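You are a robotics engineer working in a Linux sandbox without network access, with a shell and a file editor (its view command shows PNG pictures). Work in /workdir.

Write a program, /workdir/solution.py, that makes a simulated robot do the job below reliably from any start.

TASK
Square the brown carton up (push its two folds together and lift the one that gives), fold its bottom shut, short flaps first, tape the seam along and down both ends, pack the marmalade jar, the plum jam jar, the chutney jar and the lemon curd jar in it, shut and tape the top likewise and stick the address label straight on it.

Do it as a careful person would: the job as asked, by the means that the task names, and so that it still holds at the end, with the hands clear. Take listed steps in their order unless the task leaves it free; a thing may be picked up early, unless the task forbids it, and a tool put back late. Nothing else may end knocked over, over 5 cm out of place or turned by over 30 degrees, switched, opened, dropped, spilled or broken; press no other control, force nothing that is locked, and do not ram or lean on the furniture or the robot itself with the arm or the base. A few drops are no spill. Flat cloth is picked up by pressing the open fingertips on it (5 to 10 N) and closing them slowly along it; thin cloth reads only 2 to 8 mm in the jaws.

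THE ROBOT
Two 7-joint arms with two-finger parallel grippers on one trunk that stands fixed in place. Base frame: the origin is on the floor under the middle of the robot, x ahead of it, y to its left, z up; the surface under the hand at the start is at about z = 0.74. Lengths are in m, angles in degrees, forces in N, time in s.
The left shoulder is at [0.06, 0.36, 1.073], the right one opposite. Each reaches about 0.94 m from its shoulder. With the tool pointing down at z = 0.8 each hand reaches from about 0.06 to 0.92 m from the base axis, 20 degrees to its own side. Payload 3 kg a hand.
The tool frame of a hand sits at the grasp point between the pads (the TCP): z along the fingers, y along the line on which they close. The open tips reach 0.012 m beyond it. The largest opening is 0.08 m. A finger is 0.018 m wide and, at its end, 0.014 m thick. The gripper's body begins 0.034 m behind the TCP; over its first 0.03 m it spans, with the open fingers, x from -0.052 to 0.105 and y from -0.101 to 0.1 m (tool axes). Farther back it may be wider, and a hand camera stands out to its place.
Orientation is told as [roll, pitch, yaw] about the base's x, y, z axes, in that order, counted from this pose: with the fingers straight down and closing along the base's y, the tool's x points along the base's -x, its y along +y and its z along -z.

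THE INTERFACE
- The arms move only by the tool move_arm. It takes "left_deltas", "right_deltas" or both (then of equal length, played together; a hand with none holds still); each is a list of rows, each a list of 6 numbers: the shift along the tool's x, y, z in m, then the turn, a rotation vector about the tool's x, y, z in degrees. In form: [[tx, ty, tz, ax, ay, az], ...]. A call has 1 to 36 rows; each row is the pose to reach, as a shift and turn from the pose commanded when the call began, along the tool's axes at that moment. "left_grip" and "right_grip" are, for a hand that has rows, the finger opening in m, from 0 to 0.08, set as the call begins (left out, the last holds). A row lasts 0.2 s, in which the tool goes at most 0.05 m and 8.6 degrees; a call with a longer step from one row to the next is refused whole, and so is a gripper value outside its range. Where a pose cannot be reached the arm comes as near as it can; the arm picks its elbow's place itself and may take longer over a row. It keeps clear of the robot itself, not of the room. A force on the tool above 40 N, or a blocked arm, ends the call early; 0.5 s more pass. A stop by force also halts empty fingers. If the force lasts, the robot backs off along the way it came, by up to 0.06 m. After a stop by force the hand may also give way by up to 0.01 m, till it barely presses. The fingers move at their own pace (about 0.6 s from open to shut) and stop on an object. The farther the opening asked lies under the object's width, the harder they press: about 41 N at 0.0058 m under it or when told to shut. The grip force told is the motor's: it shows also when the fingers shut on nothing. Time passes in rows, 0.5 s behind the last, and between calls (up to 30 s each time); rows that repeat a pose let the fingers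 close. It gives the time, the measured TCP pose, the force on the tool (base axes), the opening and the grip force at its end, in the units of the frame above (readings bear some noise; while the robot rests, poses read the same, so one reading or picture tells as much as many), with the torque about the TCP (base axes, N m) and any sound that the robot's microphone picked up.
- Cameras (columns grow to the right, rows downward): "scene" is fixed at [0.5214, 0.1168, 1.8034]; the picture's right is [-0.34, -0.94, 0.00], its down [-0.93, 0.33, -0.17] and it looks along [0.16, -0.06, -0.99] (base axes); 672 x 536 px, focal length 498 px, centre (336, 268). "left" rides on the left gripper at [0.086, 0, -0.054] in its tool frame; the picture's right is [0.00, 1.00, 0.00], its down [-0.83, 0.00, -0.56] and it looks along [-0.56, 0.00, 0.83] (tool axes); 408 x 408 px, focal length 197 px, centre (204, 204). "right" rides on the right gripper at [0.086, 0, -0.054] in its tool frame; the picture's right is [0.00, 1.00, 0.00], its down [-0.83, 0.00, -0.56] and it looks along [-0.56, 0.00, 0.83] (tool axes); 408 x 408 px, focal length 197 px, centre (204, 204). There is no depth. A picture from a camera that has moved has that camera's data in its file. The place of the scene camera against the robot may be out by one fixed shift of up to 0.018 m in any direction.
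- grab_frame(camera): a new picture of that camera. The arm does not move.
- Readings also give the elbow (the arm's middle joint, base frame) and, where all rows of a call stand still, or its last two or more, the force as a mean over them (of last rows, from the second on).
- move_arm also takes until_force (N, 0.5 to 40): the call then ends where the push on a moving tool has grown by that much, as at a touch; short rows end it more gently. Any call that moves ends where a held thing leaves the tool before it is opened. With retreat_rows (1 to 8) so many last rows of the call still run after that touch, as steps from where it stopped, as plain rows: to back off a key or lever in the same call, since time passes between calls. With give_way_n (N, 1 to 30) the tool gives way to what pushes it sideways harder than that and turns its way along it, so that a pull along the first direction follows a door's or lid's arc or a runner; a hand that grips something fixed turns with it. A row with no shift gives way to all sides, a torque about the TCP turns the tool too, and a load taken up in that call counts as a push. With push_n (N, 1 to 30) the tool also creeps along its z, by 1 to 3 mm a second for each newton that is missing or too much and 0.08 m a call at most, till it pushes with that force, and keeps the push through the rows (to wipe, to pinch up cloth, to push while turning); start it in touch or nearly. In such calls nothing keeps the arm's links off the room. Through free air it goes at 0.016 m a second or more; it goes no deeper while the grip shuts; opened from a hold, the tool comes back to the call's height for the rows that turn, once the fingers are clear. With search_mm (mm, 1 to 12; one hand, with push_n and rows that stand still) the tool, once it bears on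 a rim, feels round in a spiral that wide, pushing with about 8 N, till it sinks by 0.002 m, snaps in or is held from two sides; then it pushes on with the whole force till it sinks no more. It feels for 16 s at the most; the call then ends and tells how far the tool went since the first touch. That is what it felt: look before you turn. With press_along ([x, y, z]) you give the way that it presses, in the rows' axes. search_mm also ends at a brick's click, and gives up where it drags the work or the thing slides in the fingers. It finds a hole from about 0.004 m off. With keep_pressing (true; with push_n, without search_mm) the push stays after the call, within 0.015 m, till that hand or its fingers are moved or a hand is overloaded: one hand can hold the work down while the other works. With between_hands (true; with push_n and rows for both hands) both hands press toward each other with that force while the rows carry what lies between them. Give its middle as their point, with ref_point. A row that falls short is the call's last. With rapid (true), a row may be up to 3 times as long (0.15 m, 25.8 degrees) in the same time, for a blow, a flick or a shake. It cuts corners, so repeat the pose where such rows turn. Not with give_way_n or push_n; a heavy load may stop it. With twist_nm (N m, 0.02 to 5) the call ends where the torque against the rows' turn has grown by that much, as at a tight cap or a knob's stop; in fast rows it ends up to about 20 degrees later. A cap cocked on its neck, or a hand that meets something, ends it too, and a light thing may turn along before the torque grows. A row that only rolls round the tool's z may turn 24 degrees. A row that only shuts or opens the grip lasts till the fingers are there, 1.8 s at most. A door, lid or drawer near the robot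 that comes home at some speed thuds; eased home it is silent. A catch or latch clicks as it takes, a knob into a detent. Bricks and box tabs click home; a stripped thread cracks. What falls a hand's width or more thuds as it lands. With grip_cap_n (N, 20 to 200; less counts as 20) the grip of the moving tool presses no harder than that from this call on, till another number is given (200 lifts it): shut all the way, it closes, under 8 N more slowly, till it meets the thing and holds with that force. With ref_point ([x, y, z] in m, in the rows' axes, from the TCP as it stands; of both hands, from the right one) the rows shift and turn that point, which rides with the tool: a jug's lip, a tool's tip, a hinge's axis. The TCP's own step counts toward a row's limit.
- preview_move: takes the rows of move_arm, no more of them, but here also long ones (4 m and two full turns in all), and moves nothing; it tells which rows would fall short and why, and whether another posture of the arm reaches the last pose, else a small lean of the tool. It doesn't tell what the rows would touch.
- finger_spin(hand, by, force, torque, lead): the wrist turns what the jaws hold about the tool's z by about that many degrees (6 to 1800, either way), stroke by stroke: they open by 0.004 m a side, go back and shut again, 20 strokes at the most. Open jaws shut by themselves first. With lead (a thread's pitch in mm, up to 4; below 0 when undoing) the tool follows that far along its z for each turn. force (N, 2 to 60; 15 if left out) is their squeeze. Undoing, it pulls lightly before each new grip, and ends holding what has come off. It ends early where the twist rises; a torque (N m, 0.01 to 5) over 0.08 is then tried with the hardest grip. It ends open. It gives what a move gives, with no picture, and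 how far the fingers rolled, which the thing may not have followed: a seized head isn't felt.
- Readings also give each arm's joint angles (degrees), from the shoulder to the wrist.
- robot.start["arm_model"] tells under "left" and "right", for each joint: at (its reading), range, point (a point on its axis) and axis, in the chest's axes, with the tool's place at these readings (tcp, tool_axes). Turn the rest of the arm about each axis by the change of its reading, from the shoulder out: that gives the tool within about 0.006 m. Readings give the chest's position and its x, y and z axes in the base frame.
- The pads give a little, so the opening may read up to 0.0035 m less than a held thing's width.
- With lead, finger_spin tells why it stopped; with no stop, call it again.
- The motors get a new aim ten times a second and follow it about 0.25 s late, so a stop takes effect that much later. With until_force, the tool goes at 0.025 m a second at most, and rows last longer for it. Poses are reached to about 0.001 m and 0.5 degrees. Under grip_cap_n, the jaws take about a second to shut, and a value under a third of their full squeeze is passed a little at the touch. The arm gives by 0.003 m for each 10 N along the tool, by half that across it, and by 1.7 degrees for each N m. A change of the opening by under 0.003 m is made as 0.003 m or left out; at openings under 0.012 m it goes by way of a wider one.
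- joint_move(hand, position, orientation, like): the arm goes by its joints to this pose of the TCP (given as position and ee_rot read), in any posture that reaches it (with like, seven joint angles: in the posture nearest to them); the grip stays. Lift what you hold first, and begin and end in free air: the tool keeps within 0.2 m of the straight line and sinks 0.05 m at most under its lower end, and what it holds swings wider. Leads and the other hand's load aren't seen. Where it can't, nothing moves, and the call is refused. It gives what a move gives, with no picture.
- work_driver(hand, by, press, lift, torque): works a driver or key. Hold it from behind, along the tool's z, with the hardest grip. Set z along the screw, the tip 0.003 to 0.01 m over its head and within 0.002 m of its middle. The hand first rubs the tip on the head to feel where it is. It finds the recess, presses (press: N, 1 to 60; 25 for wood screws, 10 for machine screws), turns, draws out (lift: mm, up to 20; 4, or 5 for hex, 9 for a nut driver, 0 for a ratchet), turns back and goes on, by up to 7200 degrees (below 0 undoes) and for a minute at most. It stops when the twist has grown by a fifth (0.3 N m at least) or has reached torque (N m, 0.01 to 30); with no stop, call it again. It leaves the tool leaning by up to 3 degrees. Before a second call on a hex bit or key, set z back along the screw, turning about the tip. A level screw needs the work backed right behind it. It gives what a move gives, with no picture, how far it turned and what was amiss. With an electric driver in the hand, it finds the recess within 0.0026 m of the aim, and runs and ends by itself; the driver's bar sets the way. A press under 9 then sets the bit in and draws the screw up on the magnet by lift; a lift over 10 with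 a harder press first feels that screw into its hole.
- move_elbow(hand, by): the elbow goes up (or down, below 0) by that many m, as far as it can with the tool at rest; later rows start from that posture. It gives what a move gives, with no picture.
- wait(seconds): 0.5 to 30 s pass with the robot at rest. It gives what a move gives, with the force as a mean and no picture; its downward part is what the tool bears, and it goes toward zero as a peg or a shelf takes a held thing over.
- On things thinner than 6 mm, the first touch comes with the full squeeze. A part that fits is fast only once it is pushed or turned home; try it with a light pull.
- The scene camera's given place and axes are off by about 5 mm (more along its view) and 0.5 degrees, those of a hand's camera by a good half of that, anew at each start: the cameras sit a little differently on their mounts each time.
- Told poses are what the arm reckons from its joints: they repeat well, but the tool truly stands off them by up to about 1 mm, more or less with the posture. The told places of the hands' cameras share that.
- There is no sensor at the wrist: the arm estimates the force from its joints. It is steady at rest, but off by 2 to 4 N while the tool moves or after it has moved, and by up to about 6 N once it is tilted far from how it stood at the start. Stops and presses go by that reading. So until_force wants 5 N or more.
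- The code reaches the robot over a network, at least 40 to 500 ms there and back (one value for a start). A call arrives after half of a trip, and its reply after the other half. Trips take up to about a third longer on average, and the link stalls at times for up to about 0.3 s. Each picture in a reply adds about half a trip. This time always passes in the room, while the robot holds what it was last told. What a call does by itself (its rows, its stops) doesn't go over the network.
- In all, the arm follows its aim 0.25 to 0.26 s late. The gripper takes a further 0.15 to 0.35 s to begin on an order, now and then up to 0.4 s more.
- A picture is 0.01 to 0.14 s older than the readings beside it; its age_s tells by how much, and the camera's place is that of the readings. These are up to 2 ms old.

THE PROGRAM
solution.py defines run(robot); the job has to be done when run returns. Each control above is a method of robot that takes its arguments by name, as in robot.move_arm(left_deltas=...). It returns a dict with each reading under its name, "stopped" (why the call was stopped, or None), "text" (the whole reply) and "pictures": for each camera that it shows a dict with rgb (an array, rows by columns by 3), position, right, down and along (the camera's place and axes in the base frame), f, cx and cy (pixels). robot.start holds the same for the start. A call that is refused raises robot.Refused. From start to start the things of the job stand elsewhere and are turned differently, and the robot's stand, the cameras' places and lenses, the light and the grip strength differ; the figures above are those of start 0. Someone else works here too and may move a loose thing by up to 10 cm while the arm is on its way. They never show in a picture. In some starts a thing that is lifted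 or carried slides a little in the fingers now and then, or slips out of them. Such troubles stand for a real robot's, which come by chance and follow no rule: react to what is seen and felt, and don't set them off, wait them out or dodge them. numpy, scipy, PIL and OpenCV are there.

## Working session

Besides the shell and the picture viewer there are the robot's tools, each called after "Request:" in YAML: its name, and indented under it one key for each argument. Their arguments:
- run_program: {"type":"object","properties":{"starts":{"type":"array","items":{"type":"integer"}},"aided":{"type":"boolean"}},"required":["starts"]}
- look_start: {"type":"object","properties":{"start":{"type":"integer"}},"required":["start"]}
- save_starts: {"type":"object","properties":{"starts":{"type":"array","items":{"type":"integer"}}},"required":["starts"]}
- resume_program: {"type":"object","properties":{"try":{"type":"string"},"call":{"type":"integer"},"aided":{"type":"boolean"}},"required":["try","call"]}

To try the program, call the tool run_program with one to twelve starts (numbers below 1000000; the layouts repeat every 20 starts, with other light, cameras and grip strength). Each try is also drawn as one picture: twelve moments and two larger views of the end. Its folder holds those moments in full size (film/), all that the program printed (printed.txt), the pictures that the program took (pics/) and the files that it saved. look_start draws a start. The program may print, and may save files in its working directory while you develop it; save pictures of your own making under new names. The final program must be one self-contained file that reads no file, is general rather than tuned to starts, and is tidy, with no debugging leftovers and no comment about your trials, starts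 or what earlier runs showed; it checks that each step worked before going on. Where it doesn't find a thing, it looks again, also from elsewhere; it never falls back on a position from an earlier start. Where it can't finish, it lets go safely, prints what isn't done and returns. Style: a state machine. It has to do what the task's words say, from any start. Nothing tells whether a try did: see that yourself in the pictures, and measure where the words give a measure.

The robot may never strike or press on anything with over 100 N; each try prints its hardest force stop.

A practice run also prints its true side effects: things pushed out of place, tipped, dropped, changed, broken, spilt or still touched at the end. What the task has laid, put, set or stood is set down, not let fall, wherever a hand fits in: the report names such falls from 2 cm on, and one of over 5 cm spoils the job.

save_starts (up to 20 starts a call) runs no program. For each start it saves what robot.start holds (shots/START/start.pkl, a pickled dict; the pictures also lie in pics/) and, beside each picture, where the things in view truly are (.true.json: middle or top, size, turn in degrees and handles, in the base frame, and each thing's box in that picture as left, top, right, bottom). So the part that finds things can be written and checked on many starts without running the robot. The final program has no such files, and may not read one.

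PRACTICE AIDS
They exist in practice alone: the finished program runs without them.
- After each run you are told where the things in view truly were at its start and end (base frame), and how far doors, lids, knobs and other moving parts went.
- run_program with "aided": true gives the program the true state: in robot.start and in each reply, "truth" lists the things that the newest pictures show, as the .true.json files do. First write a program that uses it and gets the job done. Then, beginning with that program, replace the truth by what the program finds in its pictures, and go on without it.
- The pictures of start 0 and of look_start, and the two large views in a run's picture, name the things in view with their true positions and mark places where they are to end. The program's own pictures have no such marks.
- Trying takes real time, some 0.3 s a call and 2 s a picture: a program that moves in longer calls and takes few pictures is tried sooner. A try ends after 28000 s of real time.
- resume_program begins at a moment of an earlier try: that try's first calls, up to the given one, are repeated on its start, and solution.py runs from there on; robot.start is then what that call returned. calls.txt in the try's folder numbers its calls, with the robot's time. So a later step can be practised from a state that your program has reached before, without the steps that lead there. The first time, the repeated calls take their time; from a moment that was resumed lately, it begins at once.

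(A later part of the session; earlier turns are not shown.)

```bash
cd /workdir; cat src/d_things.py src/e_arms.py
```

```text
# ---------------------------------------------------------------- the things of the job

LENGTH, WIDTH, CARD = .21, .15, .0033
WALL, FLAP, SHORT_HINGE = .0505, .076, .047
JAR_TOP, LABEL_HEIGHT = .798, .815
LABEL_LENGTH, LABEL_WIDTH = .114, .076

GUN = (Shape().patch(circle(.037, .038, .009), .797, 'red').patch(circle(.054, .038, .009), .797, 'tape', margin=.006)
       .patch(oblong(-.153, -.035, -.028, -.005), .777, 'red'))
TRAY = Shape().patch(oblong(-.09, .09, -.09, .09), .752, 'tray', margin=.006)
LEAFLET = Shape().patch(oblong(0, .04, -.21, .21), .742, 'white', margin=.006)
JAR = Shape().patch(circle(.0235), JAR_TOP, 'lid')
LABEL = Shape().patch(oblong(-LABEL_LENGTH / 2, LABEL_LENGTH / 2, -LABEL_WIDTH / 2, LABEL_WIDTH / 2),
                      LABEL_HEIGHT, 'white', edge=1, margin=.003)


@dataclass(frozen=True)
class Carton:
    """The carton as a tube with flaps. Lying, its working end points at the robot; standing, it points up.

    skew is the angle between neighbouring walls. flaps are the working end's near, far, left and right
    flaps, in degrees inward from straight. sealed says that the other end is taped shut.
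    """
    place: Place
    standing: bool = False
    sealed: bool = False
    skew: float = 2.3
    flaps: tuple = (0, 0, 0, 0)

    @property
    def rim(self):
        """Height of the standing carton's upper hinges."""
        return TABLE + 2 * WALL + (.002 if self.sealed else FLAP)

    @property
    def top(self):
        return self.place.at(z=self.rim)

    @cached_property
    def shape(self):
        u, w = vec(1, 0, 0), vec(0, 1, 0)
        if self.standing:
            deep, axis, middle = w, UP, UP * (self.rim - WALL)
        else:
            deep, axis, middle = UP, -w, UP * (TABLE + CARD + WIDTH / 2 * sind(self.skew))
        long, short = u * LENGTH, (u * cosd(self.skew) + deep * sind(self.skew)) * WIDTH
        sides = ((long, -short, WALL), (-long, short, WALL), (-short, -long, SHORT_HINGE), (short, long, SHORT_HINGE))
        shape = Shape()
        for (run, offset, hinge), angle in zip(sides, self.flaps):
            outward = unit(np.cross(run, axis))
            start = middle + (offset - run) / 2 + outward * CARD / 2
            shape.panel(start - axis * hinge, run, 2 * hinge * axis)
            start, run = start + .003 * unit(run), run - .006 * unit(run)
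            shape.panel(start + axis * hinge, run, FLAP * (axis * cosd(angle) - outward * sind(angle)))
            if not self.sealed:
                shape.panel(start - axis * hinge, run, -FLAP * axis)
        return shape


def table_edge(pictures):
    """How far ahead the table begins."""
    xs = np.arange(.15, .7, .002)
    points = grid(xs, np.arange(-.4, .2, .01), TABLE)
    warmth = np.median([picture.sample(picture.rgb[..., 0] - picture.rgb[..., 2], points) for picture in pictures], (0, 1))
    return xs[np.argmax(warmth > .7 * (WOOD[0] - WOOD[2]))]


def find_jars(pictures, near, reach):
    """The places of the jars that stand around a place."""
    steps = np.arange(-reach, reach, .004)
    shifts = grid(steps, steps).reshape(-1, 3)
    scores = agreement(pictures, JAR, replace(near, yaw=0), shifts, BROAD)[0]
    jars = []
    for _ in range(6):
        best = shifts[np.argmax(scores)]
        jars.append(locate(pictures, JAR, Place(near.x + best[0], near.y + best[1]), .005, 0))
        scores[np.linalg.norm(shifts - best, axis=1) < .044] = -np.inf
    return jars


# ---------------------------------------------------------------- the two arms

class Arms:
    """Moves the hands through poses given in the base frame. A pose is (position, axes)."""

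    def __init__(self, robot):
        self.robot = robot
        self.reading = robot.start
        self.aim = {hand: self.pose(hand) for hand in HANDS}

    def pose(self, hand):
        axes = Rotation.from_euler('xyz', self.reading[hand + '_ee_rot'], degrees=True).as_matrix() @ DOWNWARD
        return vec(*self.reading[hand + '_position']), axes

    def gap(self, hand):
        return self.reading[hand + '_finger_gap']

    def force(self, hand):
        return vec(*self.reading[hand + '_ft_force'])

    def heard(self, sound):
        return any('heard' in line and sound in line for line in self.reading['text'].splitlines())

    def accept(self, *hands):
        """Go on from where the hands have come to."""
        for hand in hands:
            self.aim[hand] = self.pose(hand)

    def divide(self, paths, step, twist):
        """Cuts the paths into rows, so that the hands pass their n-th poses together."""
        rows = {hand: [] for hand in paths}
        last = {hand: self.aim[hand] for hand in paths}
        for leg in range(max(map(len, paths.values()))):
            goal = {hand: path[min(leg, len(path) - 1)] for hand, path in paths.items()}
            count = math.ceil(max(max(np.linalg.norm(goal[hand][0] - last[hand][0]) / step,
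                                      angle_between(last[hand][1], goal[hand][1]) / twist, .1) for hand in paths))
            for hand in paths:
                (start, axes), (end, final) = last[hand], goal[hand]
                swing = Rotation.from_matrix(axes.T @ final).as_rotvec()
                rows[hand] += [(start + (end - start) * share, axes @ Rotation.from_rotvec(swing * share).as_matrix())
                               for share in np.arange(1, count + 1) / count]
            last = goal
        return rows

    def move(self, paths, grips=None, step=.045, twist=8, **options):
        """Follows the paths. Returns True if a touch that was asked for ended the move."""
        rows = self.divide(paths, step, twist)
        grips = {hand + '_grip': float(gap) for hand, gap in (grips or {}).items() if gap is not None}
        for first in range(0, len(next(iter(rows.values()))), 36):
            batch = {hand: poses[first:first + 36] for hand, poses in rows.items()}
            deltas = {hand + '_deltas': [self.delta(hand, pose) for pose in poses] for hand, poses in batch.items()}
            self.reading = self.robot.move_arm(**deltas, **grips, **options)
            grips = {}
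            if self.reading['stopped']:
                self.accept(*HANDS)
                if 'until_force' in options:
                    return True
                raise Setback(self.reading['stopped'])
            for hand, poses in batch.items():
                self.aim[hand] = poses[-1]
                if 'push_n' in options:
                    self.accept(hand)
                elif any(key.startswith(hand + ' hand out of reach') for key in self.reading):
                    self.accept(hand)
                    (place, axes), (wanted, final) = self.aim[hand], poses[-1]
                    if np.linalg.norm(place - wanted) > .005 or angle_between(axes, final) > 3:
                        raise Setback(f'the {hand} hand cannot reach {np.round(wanted, 2)}')
        return False

    def delta(self, hand, pose):
        start, axes = self.aim[hand]
        return [*(axes.T @ (pose[0] - start)).tolist(),
                *Rotation.from_matrix(axes.T @ pose[1]).as_rotvec(degrees=True).tolist()]

    def go(self, hand, *poses, grip=None, **options):
        return self.move({hand: poses}, {hand: grip}, **options)

    def both(self, left, right, grips=(None, None), **options):
        return self.move({'left': left, 'right': right}, dict(zip(HANDS, grips)), **options)

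    def grip(self, hand, gap, rows=4, **options):
        self.go(hand, *[self.aim[hand]] * rows, grip=gap, **options)
        return self.gap(hand)

    def press(self, hand, force, *poses, **options):
        """Bears down with a force, on the spot or along a path."""
        downward = (self.aim[hand][1].T @ -UP).tolist()
        self.go(hand, *(poses or [self.aim[hand]] * 4), push_n=force, press_along=downward, **options)

    def touch(self, hand, direction, travel, force=5, step=.0025):
        """Feels its way along a direction. Returns True at a touch."""
        return self.go(hand, moved(self.aim[hand], direction * travel), step=step, until_force=force)
```

```bash
cd /workdir; cat steps.py
```

```text
from lib import *
def lean(u,t): return frame(z=-UP*cosd(t)+u*sind(t),x=u)
def square(b,o,yaw0,W,yaw1,top=120):
    u,w=axes(yaw0); A0=o-.105*u; M0=o+.075*u
    def L(s,z): R=lean(u,5); return A0+s*u+UP*z-R@V(.009,0,.012),R
    def Rr(s,z): R=lean(u,4); return A0+s*u+UP*z-R@V(-.009,0,.005),R
    b.go2([L(-.007,.15),L(-.007,.02)],[Rr(.367,.15),Rr(.367,.03)],0,0)
    b.go2([L(-.007,.002)],[Rr(.367,.009)],v=0.01)
    b.go2([L(.005,.002),L(.005,.006),L(.009,.006)],[Rr(.355,.009),Rr(.355,.028),Rr(.351,.028)],v=0.004)
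    def both(a,rho,k,f,lift):
        u,w=axes(yaw0+(yaw1-yaw0)*f); M=M0+(W-M0)*f
        ab=.21*(u*cosd(rho)-UP*sind(rho)); bc=.15*(u*cosd(a-rho)+UP*sind(a-rho))
        A=M-u*((ab+bc)@u)/2+UP*(.0045+lift-ab[2]); C=A+ab+bc; d=unit(C-A)
        Rl,Rq=lean(u,max(5,a-rho-27)),lean(u,max(4,math.degrees(math.asin(d[2]))))
        return (A+d*(k/2-.002*min(1,a/60))-UP*.001-Rl@V(.009,0,.012),Rl),(C-d*(k/2-.003*min(1,a/60))-Rq@V(-.009,0,.005),Rq)
    def seq(P): b.go2([p[0] for p in P],[p[1] for p in P],v=.02,w=6)
    rho=lambda a:np.interp(a,[8,25,60,76,120,140],[1,2,4,8,28,40])
    seq([both(a,rho(a),np.interp(a,[8,20,40,80],[.018,.012,.008,.004]),np.interp(a,[50,top],[0,1]),0) for a in [10,12,14,16,18,20,23,26,29,32]+list(range(36,top+1,4))])
    brief(tr(b),'top')
    seq([both(a,np.interp(a,[55,76,120,140],[1,6,28,40]),0,1,0) for a in range(top-4,54,-4)])
    u,w=axes(yaw1); pl,Rl=b.cmd['left']; pr,Rq=b.cmd['right']
    b.go2([(pl-.02*u+.02*UP,Rl),(pl-.05*u+.25*UP,rpy(0,0,yaw1+90))],[(pr+.02*u+.02*UP,Rq),(pr+.08*u+.15*UP,lean(u,0)),([.45,-.6,1.1],rpy())])
def tipup(b,o,yaw,th,dest,az=20):
    u,w=axes(yaw); h=0.15*sind(th)+0.005
    c=o+u*(0.15*cosd(th)-.105+.055); M=o+u*.075*cosd(th)
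    def RP(t):
        d=w*cosd(az)+u*sind(az); return frame(z=d*sind(t)-UP*cosd(t),x=np.cross(UP,d))
    R0=RP(62); P=c-0.110*w+UP*(h+0.020); d=unit(R0[:,2]*V(1,1,0))
    b.go('left',(P-0.07*d+0.1*UP,RP(30)),(P-0.07*d+0.01*UP,R0),grip=0.08)
    b.go('left',(P,R0),v=0.02); b.grip('left',0,5); ft(b,'left','pinch'); brief(tr(b,name='pinch'),'pinch')
    def tip(a):
        e=np.interp(a,[0,60,90],[20,25,5]); lw,lz=-0.177-.06*cosd(e),h+.06*sind(e); f=min(a/70,1)
        return c+(dest-M)*f+w*(0.127-(.127+h/2)*f+lw*cosd(a)+lz*sind(a))+UP*(-lw*sind(a)+lz*cosd(a)+0.006*(1-a/90)),rot(u,-(a+np.interp(a,[0,60,90],[0,0,-25])))@R0
    for a0,a1 in((0,45),(45,70),(70,90)):
        b.go('left',*[tip(a) for a in np.linspace(a0,a1,8)[1:]]); ft(b,'left',a1); brief(tr(b,name='t%d'%a1),'t%d'%a1)
    b.grip('left',0.04,4); b.go('left',(b.cmd['left'][0]-0.12*b.cmd['left'][1][:,2],None))
def standpose(T,k='bottom'):
    f=V(*T['brown carton front %s flap'%k]['pivot']); g=V(*T['brown carton back %s flap'%k]['pivot'])
    a=unit(V(*T['brown carton front %s flap'%k]['axis'])*V(1,1,0)); c=(f+g)/2
    if a[1]>0: a=-a
    return c,a,np.cross(UP,a)
def shortpose(c,u,s,phi,r=.04,ln=20,off=0):
    """s=-1 left end, +1 right end; inner open finger pushes the flap"""
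    inw=-s*u; R=frame(z=-UP*cosd(ln)+inw*sind(ln),y=-u)
    tip=c-UP*.004+s*u*.103+r*(inw*sind(phi)+UP*cosd(phi))+(.009+off)*(-inw*cosd(phi)+UP*sind(phi))
    return tip-R@V(0,s*.047,.005),R
def longpose(c,u,s,psi,r=.045,ln=40,off=0,du=0):
    """s=-1 front flap, +1 back flap; closed fingers, camera outward"""
    w=np.cross(UP,u); inw=-s*w; R=frame(z=-UP*cosd(ln)+inw*sind(ln),x=-inw)
    tip=c+du*u+s*w*.074+r*(inw*sind(psi)+UP*cosd(psi))+(.011+off)*(-inw*cosd(psi)+UP*sind(psi))
    return tip-R@V(0,0,.004),R
def above(q,d): return q[0]+UP*d,q[1]
GRIP=V(-.055,-.0165,0); RG=Rot.from_euler('y',-27,degrees=True).as_matrix()@rpy()
def gtool(r,t,phi): G=gunR(t,phi); return r+G@(GRIP-ROLLER),G@RG
def holdpose(p,az,t):
    d=V(cosd(az),sind(az),0); R=frame(z=d*sind(t)-UP*cosd(t),x=-d); return p-R@V(.009,0,.012),R
def boxpose(T,z=.917):
    t=T['brown carton']; u,w=axes(t['yaw']); c=V(*t['centre'])+.0755*w; c[2]=z; return c,u,w
def roller(T,c,u):
    t=T.get('red tape gun')
    if not t: return None
    w=np.cross(UP,u); g=V(*t['centre'])-c; d=V(*t['handles'][0])-V(*t['centre'])
    phi=math.degrees(math.atan2(d[2],d@u))+10; r=g+gunR(u,phi)@ROLLER
    return 'roller u%.3f z%.3f phi%.1f lat%.1f w%.3f'%(r@u,r[2],phi,math.degrees(math.asin(d@w/.0954)),g@w)
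def endhold(c,u,d=0,ln=28):
    R=frame(z=-UP*cosd(ln)+u*sind(ln),x=-u); return c-.078*u+UP*(.002+d)-R@V(.009,0,.012),R
def halftape(b,c,u):
    def P(a,z,f): return gtool(c+a*u+UP*z,u,f)
    b.go('right',P(.1,.06,55),P(0,.05,55),P(0,.026,55))
    b.go('right',P(0,0,55),v=.004,until_force=5); ff(b,'touch')
    z=b.pose('right')[0][2]-P(0,0,55)[0][2]-.002; print('z',z)
    b.go('right',P(0,z,55),P(.096,z,55),v=.008); ff(b,'top')
    b.go('right',P(.105,.028,50),P(.132,.02,25),P(.132,-.001,12),v=.01,w=5); ff(b,'corner')
    b.go('right',P(.10,-.001,12),v=.004,until_force=5); ff(b,'wall')
    a=(b.pose('right')[0]-P(0,0,12)[0])@u-.002; print('a',a,roller(tr(b),c,u))
    b.go('right',P(a,-.001,12),P(a,-.052,12),v=.006); ff(b,'leg')
    b.go('right',P(.14,-.052,12),P(.22,-.02,35),P(.28,.05,55),v=.025,w=6); ff(b,'off')
def spin(b,c,by,F=12):
    a0,a1=-90-by/2,-90+by/2; turns=max(1,round(abs(by)/45))
    def S(f,z):
        R=rpy(0,0,a0+(a1-a0)*f); k=.022*min(1,1.5*turns*f,1.5*turns*(1-f))
        return c+UP*(.014+z)+k*V(cosd(360*turns*f),sind(360*turns*f),0),R
    b.go('left',(c+UP*.08,rpy(0,0,-90)),S(0,.04),S(0,.002),grip=.08)
    b.grip('left',None,4,push_n=F); b.sync('left')
    z=b.pose('left')[0][2]-c[2]-.014
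    b.play({'left':[S(f,z) for f in np.linspace(0,1,9*turns+1)[1:]]},push_n=F); b.sync('left')
    b.go('left',S(1,.05))
def putgun(b,g,yaw):
    G=rot(UP,yaw); p=g+G@GRIP
    b.go('right',(p+UP*.25,G@rpy()),(p+UP*.04,G@RG))
    b.go('right',(p-UP*.01,G@RG),v=.005,until_force=5); ff(b,'gun down'); print(b.pose('right')[0]-p)
    b.grip('right',.06,4); b.go('right',(p+G@RG@V(0,0,-.08),G@RG),(p+UP*.25,G@rpy()))
def tumble(b,c,u,dest,yaw1,gap=.05,sq=.004):
    w=np.cross(UP,u); yaw0=math.degrees(math.atan2(u[1],u[0])); m0=c-UP*.0885
    def H(s,f,off,lift=0):
        a=-90*f; Q=rot(UP,(yaw1-yaw0)*f)@rot(u,a); n=-s*u
        R=rot(u,45)@frame(z=n-UP,x=n+UP); p=s*u*(.1083+off)-.04*w+UP*(.0885-.04)-R@V(.009,0,.012)
        m=m0+(dest-m0)*f; m[2]=.74+.0885*cosd(a)+.0765*abs(sind(a))+lift
        return m+Q@p,Q@R
    def two(*ks,**kw): b.go2([H(-1,*k) for k in ks],[H(1,*k) for k in ks],**kw)
    b.go2([above(H(-1,0,.03),.1),H(-1,0,.015)],[above(H(1,0,.03),.1),H(1,0,.015)],gap,gap); b.show('near',q=1)
    two((0,-sq),v=.005); b.show('squeeze')
    two((0,-sq,.015),*[(f,-sq,.015) for f in np.linspace(0,1,16)[1:]],(1,-sq,.001),v=.02); b.show('turned',q=1); brief(tr(b,name='turned'))
    two((1,.02),v=.01); two((1,.04,.12))
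def flippose(c,u,s,a,z,off,t0=44,t1=-27):
    """a = turn of the box, z = height of the contact"""
    n=-s*u; t=np.interp(a,[0,90,180],[t0,0,t1]); R=frame(z=n*cosd(t)-UP*sind(t),x=-UP)
    R=rot(u,-a)@R; p=V(c[0],c[1],z)+s*u*(.1083+off+.012*cosd(t)+.009*abs(sind(t)))
    return p,R
def press(b,h,F,d=-UP,n=4,**kw):
    b.grip(h,None,n,push_n=F,press_along=[float(x) for x in b.cmd[h][1].T@d],**kw); b.sync(h)
def flip(b,c,u,dest=None,yaw1=None,sq=.003,gap=.06):
    yaw0=math.degrees(math.atan2(u[1],u[0])); dest=c if dest is None else dest; yaw1=yaw0 if yaw1 is None else yaw1
    def H(s,a,z,off): f=a/180; return flippose(c+(dest-c)*f,axes(yaw0+(yaw1-yaw0)*f)[0],s,a,z,off)
    def two(*ks,**kw): b.go2([H(-1,*k) for k in ks],[H(1,*k) for k in ks],**kw)
    mid=lambda s:(c+s*u*.22+UP*.12,rpy(0,0,yaw0+90+s*70))
    b.go2([mid(-1),H(-1,0,.95,.04),H(-1,0,.847,.015)],[mid(1),H(1,0,.95,.04),H(1,0,.847,.015)],gap,gap); b.show('near',q=1)
    two((0,.847,-sq),v=.005); b.show('squeeze')
    two((0,.9,-sq),*[(a,.93,-sq) for a in range(15,91,15)],v=.02); b.show('90')
    two(*[(a,.93,-sq) for a in range(105,181,15)],(180,.84,-sq),v=.02); b.show('180',q=1); brief(tr(b,name='turned'))
    two((180,.812,-sq),v=.006); b.show('down'); two((180,.812,.015),v=.01); two((180,.83,.03),(180,.98,.06))
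QH=[10.7,-3.6,4.8,123.7,0.3,59.9,15.4]
def tumble(b,c,u,dest,yaw1,sq=.004):
    yaw0=math.degrees(math.atan2(u[1],u[0]))
    def H(s,a,off,lift=0):
        f=a/90; u,w=axes(yaw0+(yaw1-yaw0)*f); Q=rot(u,-a)
        m=c+(dest-c)*f; m[2]=.74+.0885*cosd(a)+.0765*sind(a)+lift
        return m+Q@(s*u*(.1203+off)-.057*w+UP*.069),rot(u,70-a)@frame(z=-s*u,x=UP)
    def two(*ks,**kw): b.go2([H(-1,*k) for k in ks],[H(1,*k) for k in ks],**kw)
    mid=lambda s:(c+s*u*.22+UP*.12,rpy(0,0,yaw0+90))
    b.go2([mid(-1),H(-1,0,.05,.06),H(-1,0,.015)],[mid(1),H(1,0,.05,.06),H(1,0,.015)],0,0); b.show('near',q=1)
    two((0,-sq),v=.005); b.show('squeeze')
    two((0,-sq,.01),*[(a,-sq,.01) for a in range(10,91,10)],v=.02); b.show('turned',q=1); brief(tr(b,('left',),name='turned'))
    two((90,-sq,0),(90,.015),v=.005); two((90,.04,.12))
def tipup2(b,M,yaw,dest,far=.054,h=.155,up=-.05,az=20):
    u,w=axes(yaw); c=M+u*up
    def RP(t):
        d=w*cosd(az)+u*sind(az); return frame(z=d*sind(t)-UP*cosd(t),x=np.cross(UP,d))
    R0=RP(62); P=c-0.110*w+UP*(h+0.012); d=unit(R0[:,2]*V(1,1,0))
    b.go('left',(P-0.07*d+0.1*UP,RP(30)),(P-0.07*d+0.01*UP,R0),grip=0.08)
    b.go('left',(P,R0),v=0.02); b.grip('left',0,5); ft(b,'left','pinch'); brief(tr(b,name='pinch'),'pinch')
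    def tip(a):
        e=np.interp(a,[0,60,90],[12,20,3]); lw,lz=-far-.05-.06*cosd(e),h+.06*sind(e); f=min(a/70,1)
        return c+(dest-M)*f+w*(far-(far+h/2)*f+lw*cosd(a)+lz*sind(a))+UP*(-lw*sind(a)+lz*cosd(a)+0.006*(1-a/90)),rot(u,-(a+np.interp(a,[0,60,90],[0,0,-27])))@R0
    for a0,a1 in((0,45),(45,90)):
        b.go('left',*[tip(a) for a in np.linspace(a0,a1,8)[1:]]); ft(b,'left',a1); brief(tr(b,name='t%d'%a1),'t%d'%a1)
    b.grip('left',0.04,4); b.go('left',(b.cmd['left'][0]-0.12*b.cmd['left'][1][:,2],None))
def spreadpose(c,d,half,a,ln=22,r=.06):
    R=frame(z=-UP*cosd(ln)-d*sind(ln),x=d)
    tip=c+d*half+r*(d*sind(a)+UP*cosd(a))+.012*(-d*cosd(a)+UP*sind(a))
    return tip-R@V(0,0,.004),R
def spread(b,c,d,half,top=135,ln=22):
    P=lambda s,a:spreadpose(c,s*d,half,a,ln)
    A=[-7]+list(range(5,top+1,10))
    b.go2([above(P(-1,-7),.06)],[above(P(1,-7),.06)],0,0); b.show('over',q=1)
    b.go2([P(-1,a) for a in A],[P(1,a) for a in A],v=.015); b.show('spread',q=1)
    b.go2([P(-1,100),above(P(-1,80),.1)],[P(1,100),above(P(1,80),.1)],v=.025)
def jar(b,p,q,yaw):
    R=rpy(0,0,yaw); P=lambda a,z:(V(a[0],a[1],z),R)
    b.go('left',P(p,.93),P(p,.83),grip=.066); b.go('left',P(p,.793),v=.02); b.grip('left',0,4); g=b.gap('left')
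    b.go('left',P(p,.85),P(p,.96),v=.03); f=b.force('left')
    b.go('left',P(q,.96),P(q,.86)); b.go('left',P(q,.812),v=.015); print('jar',g,b.gap('left'),f,b.force('left'))
    b.grip('left',.056,3); b.go('left',P(q,.96))
def arc(hinge,d,a,face,r,k=.011):
    """centre of the fingertip that holds a flap at a degrees inward; d outward; face = outward lean of the finger's face"""
    e=lambda a:UP*cosd(a)-d*sind(a); n=lambda a:d*cosd(a)+UP*sind(a)
    if a<-face: return hinge+.076*e(a)-(.076-r)*e(-face)+k*n(-face)
    return hinge+r*e(a)+k*n(a)
def short2(c,u,s,a):
    ln=np.interp(a,[-40,30],[13,20]); R=frame(z=-UP*cosd(ln)-s*u*sind(ln),y=-u)
    return arc(c-UP*.004+s*u*.104,s*u,a,ln-11,np.interp(a,[0,90],[.058,.042]),.009)-R@V(0,s*.047,.005),R
def long2(c,u,s,a):
    d=s*np.cross(UP,u); ln=np.interp(a,[-40,30],[20,42]); R=frame(z=-UP*cosd(ln)-d*sind(ln),x=d)
    return arc(c+d*.075,d,a,ln,np.interp(a,[0,90],[.058,.048]))-R@V(0,0,.004),R
def out(q,d): return q[0]+d,q[1]
def along(b,h,d): return [float(x) for x in b.cmd[h][1].T@d]
def handover(b,c,u):
    w=np.cross(UP,u); Lq=long2(c,u,-1,85); Rq=out(long2(c,u,1,90),u*.065); E=endhold(c,u,.008)
    b.go2([out(Lq,-u*.05),out(E,-w*.022)],[Rq],v=.012,w=7)
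    b.go('left',E,E,grip=.05,v=.008); b.go('left',endhold(c,u,.001),v=.004)
    press(b,'left',18,keep_pressing=True)
    b.go('right',above(Rq,.03),out(Rq,UP*.12+u*.12),(V(.55,-.5,1.06),rpy(0,0,60)),(V(.52,-.53,1.06),rpy()))
def getgun(b,g,yaw):
    G=rot(UP,yaw); p=g+G@GRIP
    b.go('right',(p+UP*.1,G@rpy()),(p,G@rpy()),grip=.06); b.grip('right',0,5)
    b.go('right',(p+UP*.12,None),v=.02); b.go('right',(p+UP*.3,None))
def halftape2(b,c,u):
    def P(a,z,f): return gtool(c+a*u+UP*z,u,f)
    def stroke(poses,d,F):
        b.play({'right':[b.cmd['right']]*5+b.path(b.cmd['right'],poses,.008,5)},push_n=F,press_along=along(b,'right',d)); b.sync('right')
    b.go('right',P(.1,.07,55),P(0.003,.05,55),P(0.003,.022,55))
    stroke([P(.096,.022,55)],-UP,7); ff(b,'top'); print(b.pose('right')[0]-P(.096,0,55)[0])
    b.go('right',P(.105,.03,50),P(.132,.02,25),P(.132,-.001,12),P(.127,-.001,12),v=.012,w=6)
    stroke([P(.127,-.052,12)],-u,7); ff(b,'leg'); print((b.pose('right')[0]-P(0,0,12)[0])@u)
    b.go('right',P(.14,-.052,12),P(.22,-.02,35),P(.28,.06,55),v=.025,w=6); ff(b,'off')
def getlabel(b,e,yaw,t=50):
    d=V(cosd(yaw),sind(yaw),0); R=frame(z=d*sind(t)-UP*cosd(t),x=np.cross(UP,d)); z=R[:,2]
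    p=e+d*.017+UP*.001-.012*z
    b.go('left',(p-.06*z+UP*.1,frame(z=d*.4-UP,x=np.cross(UP,d))),(p-.05*z,R),grip=.04); b.go('left',(p,R),v=.012); tr(b,('left',),'l0')
    b.grip('left',0,4); ft(b,'left','pinch'); tr(b,('left',),'l1')
    b.go('left',(p-.03*z+UP*.02,R),v=.008); ft(b,'left','peel'); tr(b,('left',),'l2')
    b.go('left',(p-.08*z+UP*.12,R),v=.02); ft(b,'left','up'); print(tr(b,('left','scene'),'l3').get('address label'))
def nearfinger(c,u,a,gap=.06):
    w=np.cross(UP,u); r=.045; e=UP*cosd(a)+w*sind(a); n=-w*cosd(a)+UP*sind(a)
    p,R=endhold(c-.075*w+r*e+n*.002+w*gap/2,u); return p,R
def handover(b,c,u):
    w=np.cross(UP,u); Lg=lambda a:long2(c,u,-1,a)
    b.go('left',Lg(60),Lg(30),above(Lg(15),.05),v=.025)
    b.go('left',above(nearfinger(c,u,10),.06),nearfinger(c,u,10),grip=.06)
    b.go('left',*[nearfinger(c,u,a) for a in range(20,81,10)],nearfinger(c,u,86),v=.015); brief(tr(b,name='near'))
    press(b,'left',18,keep_pressing=True); ff(b,'hold')
    Rq=b.cmd['right']
    b.go('right',above(Rq,.03),out(Rq,UP*.12+u*.12),(V(.55,-.5,1.06),rpy(0,0,60)),(V(.52,-.53,1.06),rpy()))
HOLD={'beta':36.,'roller':None}
def gtool(r,t,phi):
    G=gunR(t,phi); R=G@Rot.from_euler('y',-HOLD['beta'],degrees=True).as_matrix()@rpy()
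    return (r+G@(GRIP-ROLLER) if HOLD['roller'] is None else r-R@HOLD['roller']),R
def measure(b,name=None):
    t=tr(b,('left','right'),name)['red tape gun']; p,R=b.pose('right'); g=R.T@(V(*t['centre'])-p); d=R.T@(V(*t['handles'][0])-V(*t['centre']))
    HOLD['beta']=be=math.degrees(math.atan2(-d[2],d[0])); Gt=(Rot.from_euler('y',-be,degrees=True).as_matrix()@rpy()).T
    HOLD['roller']=g+Gt@ROLLER; print('beta %.1f'%be,'grip',np.round(-Gt.T@g,4),'roller',np.round(HOLD['roller'],4))
def halftape2(b,c,u,tag=''):
    def P(a,z,f): return gtool(c+a*u+UP*z,u,f)
    def stroke(poses,d,F):
        b.play({'right':[b.cmd['right']]*5+b.path(b.cmd['right'],poses,.008,5)},push_n=F,press_along=along(b,'right',d)); b.sync('right')
    b.go('right',P(.1,.07,55),P(0.003,.04,55)); measure(b,'hover'+tag); b.go('right',P(0.003,.022,55))
    stroke([P(.096,.022,55)],-UP,7); ff(b,'top'); print(b.pose('right')[0]-P(.096,0,55)[0])
    b.go('right',P(.105,.03,50),P(.132,.02,25),P(.132,-.001,12),P(.127,-.001,12),v=.012,w=6); measure(b)
    stroke([P(.127,-.052,12)],-u,7); ff(b,'leg'); print((b.pose('right')[0]-P(0,0,12)[0])@u)
    b.go('right',P(.14,-.052,12),P(.22,-.02,35),P(.28,.06,55),v=.025,w=6); ff(b,'off'); measure(b)
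def halftape3(b,c,u,tag=''):
    def P(a,z,f): return gtool(c+a*u+UP*z,u,f)
    b.go('right',P(.1,.07,55),P(0.003,.04,55)); measure(b,'hover'+tag); b.go('right',P(0.003,.024,55),v=.01)
    b.play({'right':[b.cmd['right']]*6+b.path(b.cmd['right'],[P(.098,.024,55)],.008,5)},push_n=7,press_along=along(b,'right',-UP)); b.sync('right'); ff(b,'top')
    b.go('right',P(.105,.03,50),P(.134,.02,25),P(.134,-.002,12),v=.012,w=6); tr(b,('left',),'corner'+tag)
    b.go('right',P(.10,-.002,12),v=.004,until_force=5); ff(b,'wall')
    a=(b.pose('right')[0]-P(0,0,12)[0])@u-.0045; print('a',a)
    b.go('right',P(a,-.002,12),P(a,-.002,12),v=.006); ff(b,'pressed')
    b.go('right',P(a,-.025,12),v=.005); ff(b,'leg1')
    b.go('right',P(a,-.05,12),v=.005); ff(b,'leg2')
    b.go('right',P(.14,-.05,12),P(.22,-.02,35),P(.28,.06,55),v=.025,w=6); ff(b,'off'); measure(b)
```

```bash
cd /workdir; cat lib.py; cat dev.py spy.py layouts.py; python3 layouts.py
```

```text
import numpy as np, math, json
from scipy.spatial.transform import Rotation as Rot, Slerp
from PIL import Image
R0=np.diag([-1.,1.,-1.])
def rpy(r=0,p=0,y=0): return Rot.from_euler('xyz',[r,p,y],degrees=True).as_matrix()@R0
def to_rpy(R): return Rot.from_matrix(R@R0.T).as_euler('xyz',degrees=True)
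def V(*a): return np.array(a,float)
def unit(v): v=np.asarray(v,float); return v/np.linalg.norm(v)
def rot(axis,deg): return Rot.from_rotvec(unit(axis)*math.radians(deg)).as_matrix()
def frame(z,y=None,x=None):
    z=unit(z)
    if y is not None:
        y=unit(np.asarray(y,float)-z*np.dot(y,z)); x=np.cross(y,z)
    else:
        x=unit(np.asarray(x,float)-z*np.dot(x,z)); y=np.cross(z,x)
    return np.column_stack([x,y,z])
def ang(Ra,Rb): return math.degrees(Rot.from_matrix(Ra.T@Rb).magnitude())
class Bot:
    def __init__(s,robot):
        s.r=robot; s.last=robot.start; s.cmd={}; s.n=0
        for h in('left','right'): s.sync(h)
    def pose(s,h): return V(*s.last[h+'_position']),rpy(*s.last[h+'_ee_rot'])
    def sync(s,h): s.cmd[h]=s.pose(h)
    def force(s,h): return V(*s.last[h+'_ft_force'])
    def gap(s,h): return s.last[h+'_finger_gap']
    def path(s,start,wps,v,w):
        out=[];p0,Ra=start
        for p1,Rb in wps:
            p1=np.asarray(p1,float)
            if Rb is None: Rb=Ra
            n=max(1,math.ceil(np.linalg.norm(p1-p0)/v-1e-6),math.ceil(ang(Ra,Rb)/w-1e-6))
            rv=Rot.from_matrix(Ra.T@Rb).as_rotvec()
            for i in range(1,n+1):
                out.append((p0+(p1-p0)*i/n,Ra@Rot.from_rotvec(rv*i/n).as_matrix()))
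            p0,Ra=p1,Rb
        return out
    def rows(s,h,poses):
        p0,Ra=s.cmd[h]
        return [[float(x) for x in list(Ra.T@(p-p0))+list(Rot.from_matrix(Ra.T@R).as_rotvec(degrees=True))] for p,R in poses]
    def play(s,plan,grips=None,**kw):
        n=max(len(v) for v in plan.values()); bad=False
        plan={h:v+[v[-1]]*(n-len(v)) for h,v in plan.items()}
        for i in range(0,n,36):
            a={h+'_deltas':s.rows(h,v[i:i+36]) for h,v in plan.items()}
            if grips and i==0:
                for h,g in grips.items():
                    if g is not None: a[h+'_grip']=g
            s.last=s.r.move_arm(**a,**kw)
            if s.last['stopped']:
                print('STOP',s.last['stopped'][:70])
                for h in s.cmd: s.sync(h)
                return s.last
            for h,v in plan.items():
                s.cmd[h]=v[i:i+36][-1]
                short=[x for k,x in s.last.items() if k.startswith(h+' hand out of reach')]
                if short: print('  SHORT',h,short[0])
                p,R=s.pose(h); e=np.linalg.norm(p-s.cmd[h][0]); a=ang(R,s.cmd[h][1])
                if e>0.015 or a>3: print('  off',h,round(e,4),round(a,1))
                if short and (e>0.003 or a>1): bad=True
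            if bad:
                for h in plan: s.sync(h)
                raise RuntimeError('short')
        return s.last
    def go(s,h,*wps,grip=None,v=0.045,w=8,**kw):
        return s.play({h:s.path(s.cmd[h],wps,v,w)},{h:grip},**kw)
    def go2(s,L,R,gl=None,gr=None,v=0.045,w=8,**kw):
        return s.play({'left':s.path(s.cmd['left'],L,v,w),'right':s.path(s.cmd['right'],R,v,w)},{'left':gl,'right':gr},**kw)
    def grip(s,h,g,n=3,**kw):
        return s.play({h:[s.cmd[h]]*n},{h:g},**kw)
    def jm(s,h,p,R,**kw):
        s.last=s.r.joint_move(hand=h,position=[float(x) for x in p],orientation=[float(x) for x in to_rpy(R)],**kw); s.sync(h); return s.last
    def snap(s,cam,name=None):
        r=s.r.grab_frame(camera=cam); pic=r['pictures'][cam]
        s.truth=r.get('truth')
        if name:
            Image.fromarray(np.asarray(pic['rgb'],np.uint8)).save(name+'.png')
            json.dump({k:np.asarray(v).tolist() for k,v in pic.items() if k!='rgb'},open(name+'.json','w'))
        return pic
    def show(s,tag='',which='lr',q=False):
        l=s.last
        for h in('left','right'):
            if h[0] in which: print(tag,h[0],l['t'],[round(x,3) for x in l[h+'_position']],'F',l[h+'_ft_force'],'g',l[h+'_finger_gap'],*(['q',[round(x) for x in l[h+'_joint angles']]] if q else []))
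CAM=V(0.086,0,-0.054); CAMDIR=unit([-0.56,0,0.83])
def look_pose(target,dist,R):
    return np.asarray(target,float)-R@CAMDIR*dist-R@CAM,R
UP=V(0,0,1)
def tr(b,cams=('scene',),name=None):
    T={}
    for c in cams:
        b.snap(c,name and name+('' if c=='scene' else '_'+c))
        for t in b.truth or []: T[t['name']]=t
    return T
def brief(T,tag=''):
    s=tag
    if 'brown carton' in T: t=T['brown carton']; s+=f" C{t['centre']} yaw{t['yaw']} tilt{t['tilt']}"
    if 'brown carton inside' in T: t=T['brown carton inside']; s+=f" in{t['top']} {t['yaw']}"
    for n,t in sorted(T.items()):
        if 'now' in t: s+=' '+''.join(w[0] if w!='back' else 'k' for w in n.split()[2:])+':%.0f'%t['now']
    print(s)
def carton0(T):
    t=T['brown carton inside']; a=math.radians(t['yaw']); u=V(math.cos(a),math.sin(a),0); w=np.cross(UP,u)
    o=V(*t['top'])+0.045*w; o[2]=0.74
    return o,u,w
def gunR(t,phi):
    t=unit(t); f=math.radians(phi); gx=-(math.cos(f)*t+math.sin(f)*UP); gy=-math.sin(f)*t+math.cos(f)*UP
    return np.column_stack([gx,gy,np.cross(gx,gy)])
ROLLER=V(0.142,-0.05,0)
def ft(b,h,tag):
    print(tag,b.last[h+'_ft_force'],b.last[h+'_ft_torque'],'gap',b.gap(h),b.last[h+'_grasp_force'],'q',[round(x) for x in b.last[h+'_joint angles']],*[l for l in b.last['text'].split('\n') if 'sound' in l or 'heard' in l])
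def gun(T,tag=''):
    t=T.get('red tape gun'); print(tag,{k:v for k,v in (t or {}).items() if k not in('name','size','box')},[t for n,t in T.items() if 'tape' in n and 'gun' not in n])
def sind(a): return math.sin(math.radians(a))
def cosd(a): return math.cos(math.radians(a))
def wall(T):
    for n,s in(('left wall',0),('right wall',0),('back wall',1)):
        if 'brown carton '+n in T: v=T['brown carton '+n]['now']; return 180-v if s else v
import pickle
def truth0(n): return {t['name']:t for t in json.load(open('/workdir/shots/%d/pics/000_scene.true.json'%n))['things']}

def axes(yaw): u=V(cosd(yaw),sind(yaw),0); return u,np.cross(UP,u)
def flatpose(T):
    t=T['brown carton']; return V(t['centre'][0],t['centre'][1],.74),t['yaw']
def heard(b): return ' '.join(l for l in b.last['text'].split('\n') if 'heard' in l)
def ff(b,tag): print(tag,'R',b.force('right'),b.last['right_ft_torque'],b.gap('right'),'L',b.force('left'),heard(b))
import glob,pickle,json,sys,numpy as np,cv2
from PIL import Image
def build():
    src=''.join(open(f).read() for f in sorted(glob.glob('/workdir/src/*.py'))); open('/workdir/job.py','w').write(src)
build()
sys.path.insert(0,'/workdir')
from job import *
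CAM=vec(.086,0,-.054); CAX=np.array([[0,1,0],[-.8268,0,-.5625],[-.5625,0,.8268]])
def shot(name):
    d=json.load(open(name+'.json')); d['rgb']=np.array(Image.open(name+'.png').convert('RGB')); return d
def toolof(s):
    R=np.array([s['right'],s['down'],s['along']]).T@CAX; return vec(*s['position'])-R@CAM,R
def things(n):
    T={}
    for f in sorted(glob.glob('/workdir/shots/%d/pics/*.true.json'%n)):
        for t in json.load(open(f))['things']: T[t['name']]=t
    return T
def pic(name,gap=.08,cal=None,gains=None):
    s=shot(name); c=shot(cal) if cal else s; m=mount_error(c)
    if gains is None:
        p=Picture(c,toolof(c),.08,m,1); X,Y=np.meshgrid(np.arange(.56,.75,.01),np.arange(-.6,.5,.01)); P=np.stack([X,Y,0*X+TABLE],-1)
        gains=WOOD/np.median(p.sample(p.rgb,P)[p.sample(p.clear,P)>.9],0)
    return Picture(s,toolof(s),gap,m,gains)
def sheet(ims,n=4,out='/workdir/v/a.png'):
    ims=[np.uint8(np.clip(i if i.ndim==3 else np.dstack([i*255]*3),0,255)) for i in ims]
    while len(ims)%n: ims.append(0*ims[0])
    Image.fromarray(np.vstack([np.hstack(ims[i:i+n]) for i in range(0,len(ims),n)])).save(out)
def solution(tail):
    open('/workdir/solution.py','w').write(open('/workdir/job.py').read()+open('/workdir/spy.py').read()+tail)
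def records(d):
    L=pickle.load(open(d+'/log.pkl','rb')); fs=[f[:-5] for f in sorted(glob.glob(d+'/pics/*.json'),key=lambda f:int(f.split('/')[-1].split('_')[0])) if not f.split('/')[-1].startswith('000') and not f.endswith('.true.json')]
    for e,f in zip(L,fs): e['file']=f
    return L


# ==== development harness (not part of the program)
import pickle as _pk, traceback as _tb
class _Spy:
    def __init__(s,r):
        s.r=r; s.start=r.start; s.Refused=r.Refused; s.log=[]; s.last=r.start; s.T={t['name']:t for t in r.start.get('truth') or []}; s.tag=''
    def __getattr__(s,k):
        f=getattr(s.r,k)
        def g(**a):
            x=f(**a)
            if k!='preview_move' and k!='grab_frame': s.last=x
            if k=='move_arm' and x['stopped'] and 'until_force' not in a: print('   STOP',x['t'],x['stopped'][:150])
            if k=='grab_frame':
                T={t['name']:t for t in x.get('truth') or []}; s.T=T; h=a['camera']
                s.log.append(dict(cam=h,t=s.last['t'],truth=T,tag=s.tag,pos=list(x['pictures'][h]['position']),reading={q:v for q,v in s.last.items() if q.startswith(('left_','right_'))}))
                _pk.dump(s.log,open('log.pkl','wb'))
            return x
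        return g
from dev import *
GUNS=[(.72,-.525,5),(.546,-.497,6),(.469,-.616,16),(.551,-.565,8),(.561,-.637,-9),(.54,-.528,3),(.44,-.535,10),(.474,-.618,13),(.49,-.523,-12),(.438,-.577,8),(.443,-.534,17),(.452,-.537,-14),(.442,-.523,14),(.552,-.395,1),(.502,-.515,2),(.44,-.535,10),(.418,-.649,12),(.461,-.624,6),(.431,-.522,12),(.477,-.566,-1)]
def rundir(n): return '/workdir/runs/%s_start%d'%('053' if n<10 else '054',100+n)
def truth(n):
    T=things(n)
    for e in records(rundir(n)): T.update(e['truth'])
    t=T['brown carton inside']; p=Place(*t['top'][:2],t['yaw']).shifted(.075,.045)
    if 'brown carton' in T: p=Place(*T['brown carton']['centre'][:2],t['yaw']).shifted(.075,0)
    P=lambda k:Place(*T[k]['centre'][:2],T[k]['yaw']) if k in T else None
    return dict(flat=p,gun=Place(*GUNS[n]),tray=P('red tray'),feeder=P('label feeder'),label=P('address label'),leaflet=P('carton leaflet'),jars=[P(k+' jar') for k in('marmalade','plum jam','chutney','lemon curd')])
def pictures(d):
    L=records(d); out=[]; cal={}
    for e in L:
        h=e['cam']; s=shot(e['file']); r=e['reading']
        tool=(vec(*r[h+'_position']),Rotation.from_euler('xyz',r[h+'_ee_rot'],degrees=True).as_matrix()@DOWNWARD)
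        if h not in cal: cal[h]=calibration(s,tool)
        p=Picture(s,tool,r[h+'_finger_gap'],*cal[h]); p.log=e; out.append(p)
    return out
def first(d,h):
    P=pictures(d); s=shot(d+'/pics/000_'+h); e=[p for p in P if p.log['cam']==h][0]; r=e.log['reading']
    tool=(vec(*r[h+'_position']),Rotation.from_euler('xyz',r[h+'_ee_rot'],degrees=True).as_matrix()@DOWNWARD)
    return Picture(s,toolof(s),.08,*calibration(shot(e.log['file']),tool))
if __name__=='__main__':
    for n in range(20):
        t=truth(n); print('%2d'%n,*['%s %s'%(k[:4],'%.2f %5.2f %4.0f |'%(p.x,p.y,p.yaw) if p else ' '*15+' |') for k,p in t.items() if k not in('jars','label')])
 0 flat 0.72 -0.25  -79 | gun 0.72 -0.53    5 | tray 0.65  0.19 -107 | feed 0.87  0.10  -85 | leaf                 |
 1 flat 0.52 -0.21 -115 | gun 0.55 -0.50    6 | tray 0.47  0.16  111 | feed 0.67  0.13  -93 | leaf                 |
 2 flat 0.50 -0.21 -103 | gun 0.47 -0.62   16 | tray 0.41  0.10   -3 | feed 0.62  0.09  -64 | leaf 0.82 -0.27  -74 |
 3 flat 0.53 -0.27  -95 | gun 0.55 -0.56    8 | tray 0.47  0.12  -86 | feed 0.69  0.12 -120 | leaf 0.86 -0.25  -88 |
 4 flat 0.52 -0.30 -104 | gun 0.56 -0.64   -9 | tray 0.47  0.04 -112 | feed 0.68  0.03  -96 | leaf                 |
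 5 flat 0.51 -0.26  -77 | gun 0.54 -0.53    3 | tray 0.50  0.10  -91 | feed 0.67  0.12  -87 | leaf 0.86 -0.29  -82 |
 6 flat 0.41 -0.22  -90 | gun 0.44 -0.54   10 | tray 0.36  0.10  -90 | feed 0.56  0.12  -90 | leaf 0.76 -0.21  -90 |
 7 flat 0.54 -0.29  -73 | gun 0.47 -0.62   13 | tray 0.41  0.09  169 | feed 0.62  0.06  -78 | leaf                 |
 8 flat 0.43 -0.23  -99 | gun 0.49 -0.52  -12 | tray 0.41  0.12   47 | feed 0.63  0.15  -81 | leaf 0.82 -0.25  -94 |
 9 flat 0.43 -0.22  -98 | gun 0.44 -0.58    8 | tray 0.37  0.10  -98 | feed 0.55  0.06  -86 | leaf 0.80 -0.15  -87 |
10 flat 0.44 -0.24 -109 | gun 0.44 -0.53   17 | tray 0.37  0.09   -4 | feed 0.56  0.10  -87 | leaf 0.77 -0.27 -104 |
11 flat 0.45 -0.28    2 | gun 0.45 -0.54  -14 | tray 0.39  0.12   -7 | feed 0.59  0.06  -97 | leaf 0.81 -0.22  -85 |
12 flat 0.41 -0.27  -84 | gun 0.44 -0.52   14 | tray 0.38  0.04 -106 | feed 0.58  0.03  -90 | leaf 0.79 -0.17  -96 |
13 flat 0.50 -0.11 -106 | gun 0.55 -0.40    1 | tray 0.46  0.31 -101 | feed 0.68  0.21  -80 | leaf                 |
14 flat 0.51 -0.20  -74 | gun 0.50 -0.52    2 | tray 0.42  0.21   72 | feed 0.62  0.13 -105 | leaf 0.83 -0.14  -93 |
15 flat 0.41 -0.22  -90 | gun 0.44 -0.54   10 | tray 0.37  0.14 -109 | feed 0.56  0.12  -90 | leaf 0.76 -0.21  -90 |
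16 flat 0.47 -0.28  -76 | gun 0.42 -0.65   12 | tray 0.38  0.02  -88 | feed 0.57 -0.01  -97 | leaf 0.80 -0.32  -91 |
17 flat 0.38 -0.32 -100 | gun 0.46 -0.62    6 | tray 0.36 -0.00   87 | feed 0.57  0.01  -85 | leaf 0.79 -0.36  -82 |
18 flat 0.40 -0.26  -98 | gun 0.43 -0.52   12 | tray 0.36  0.13  -47 | feed 0.57  0.10  -98 | leaf 0.78 -0.20  -91 |
19 flat 0.55 -0.17  -58 | gun 0.48 -0.57   -1 | tray 0.40  0.16   75 | feed 0.64  0.10 -102 | leaf 0.85 -0.16  -82 |
```

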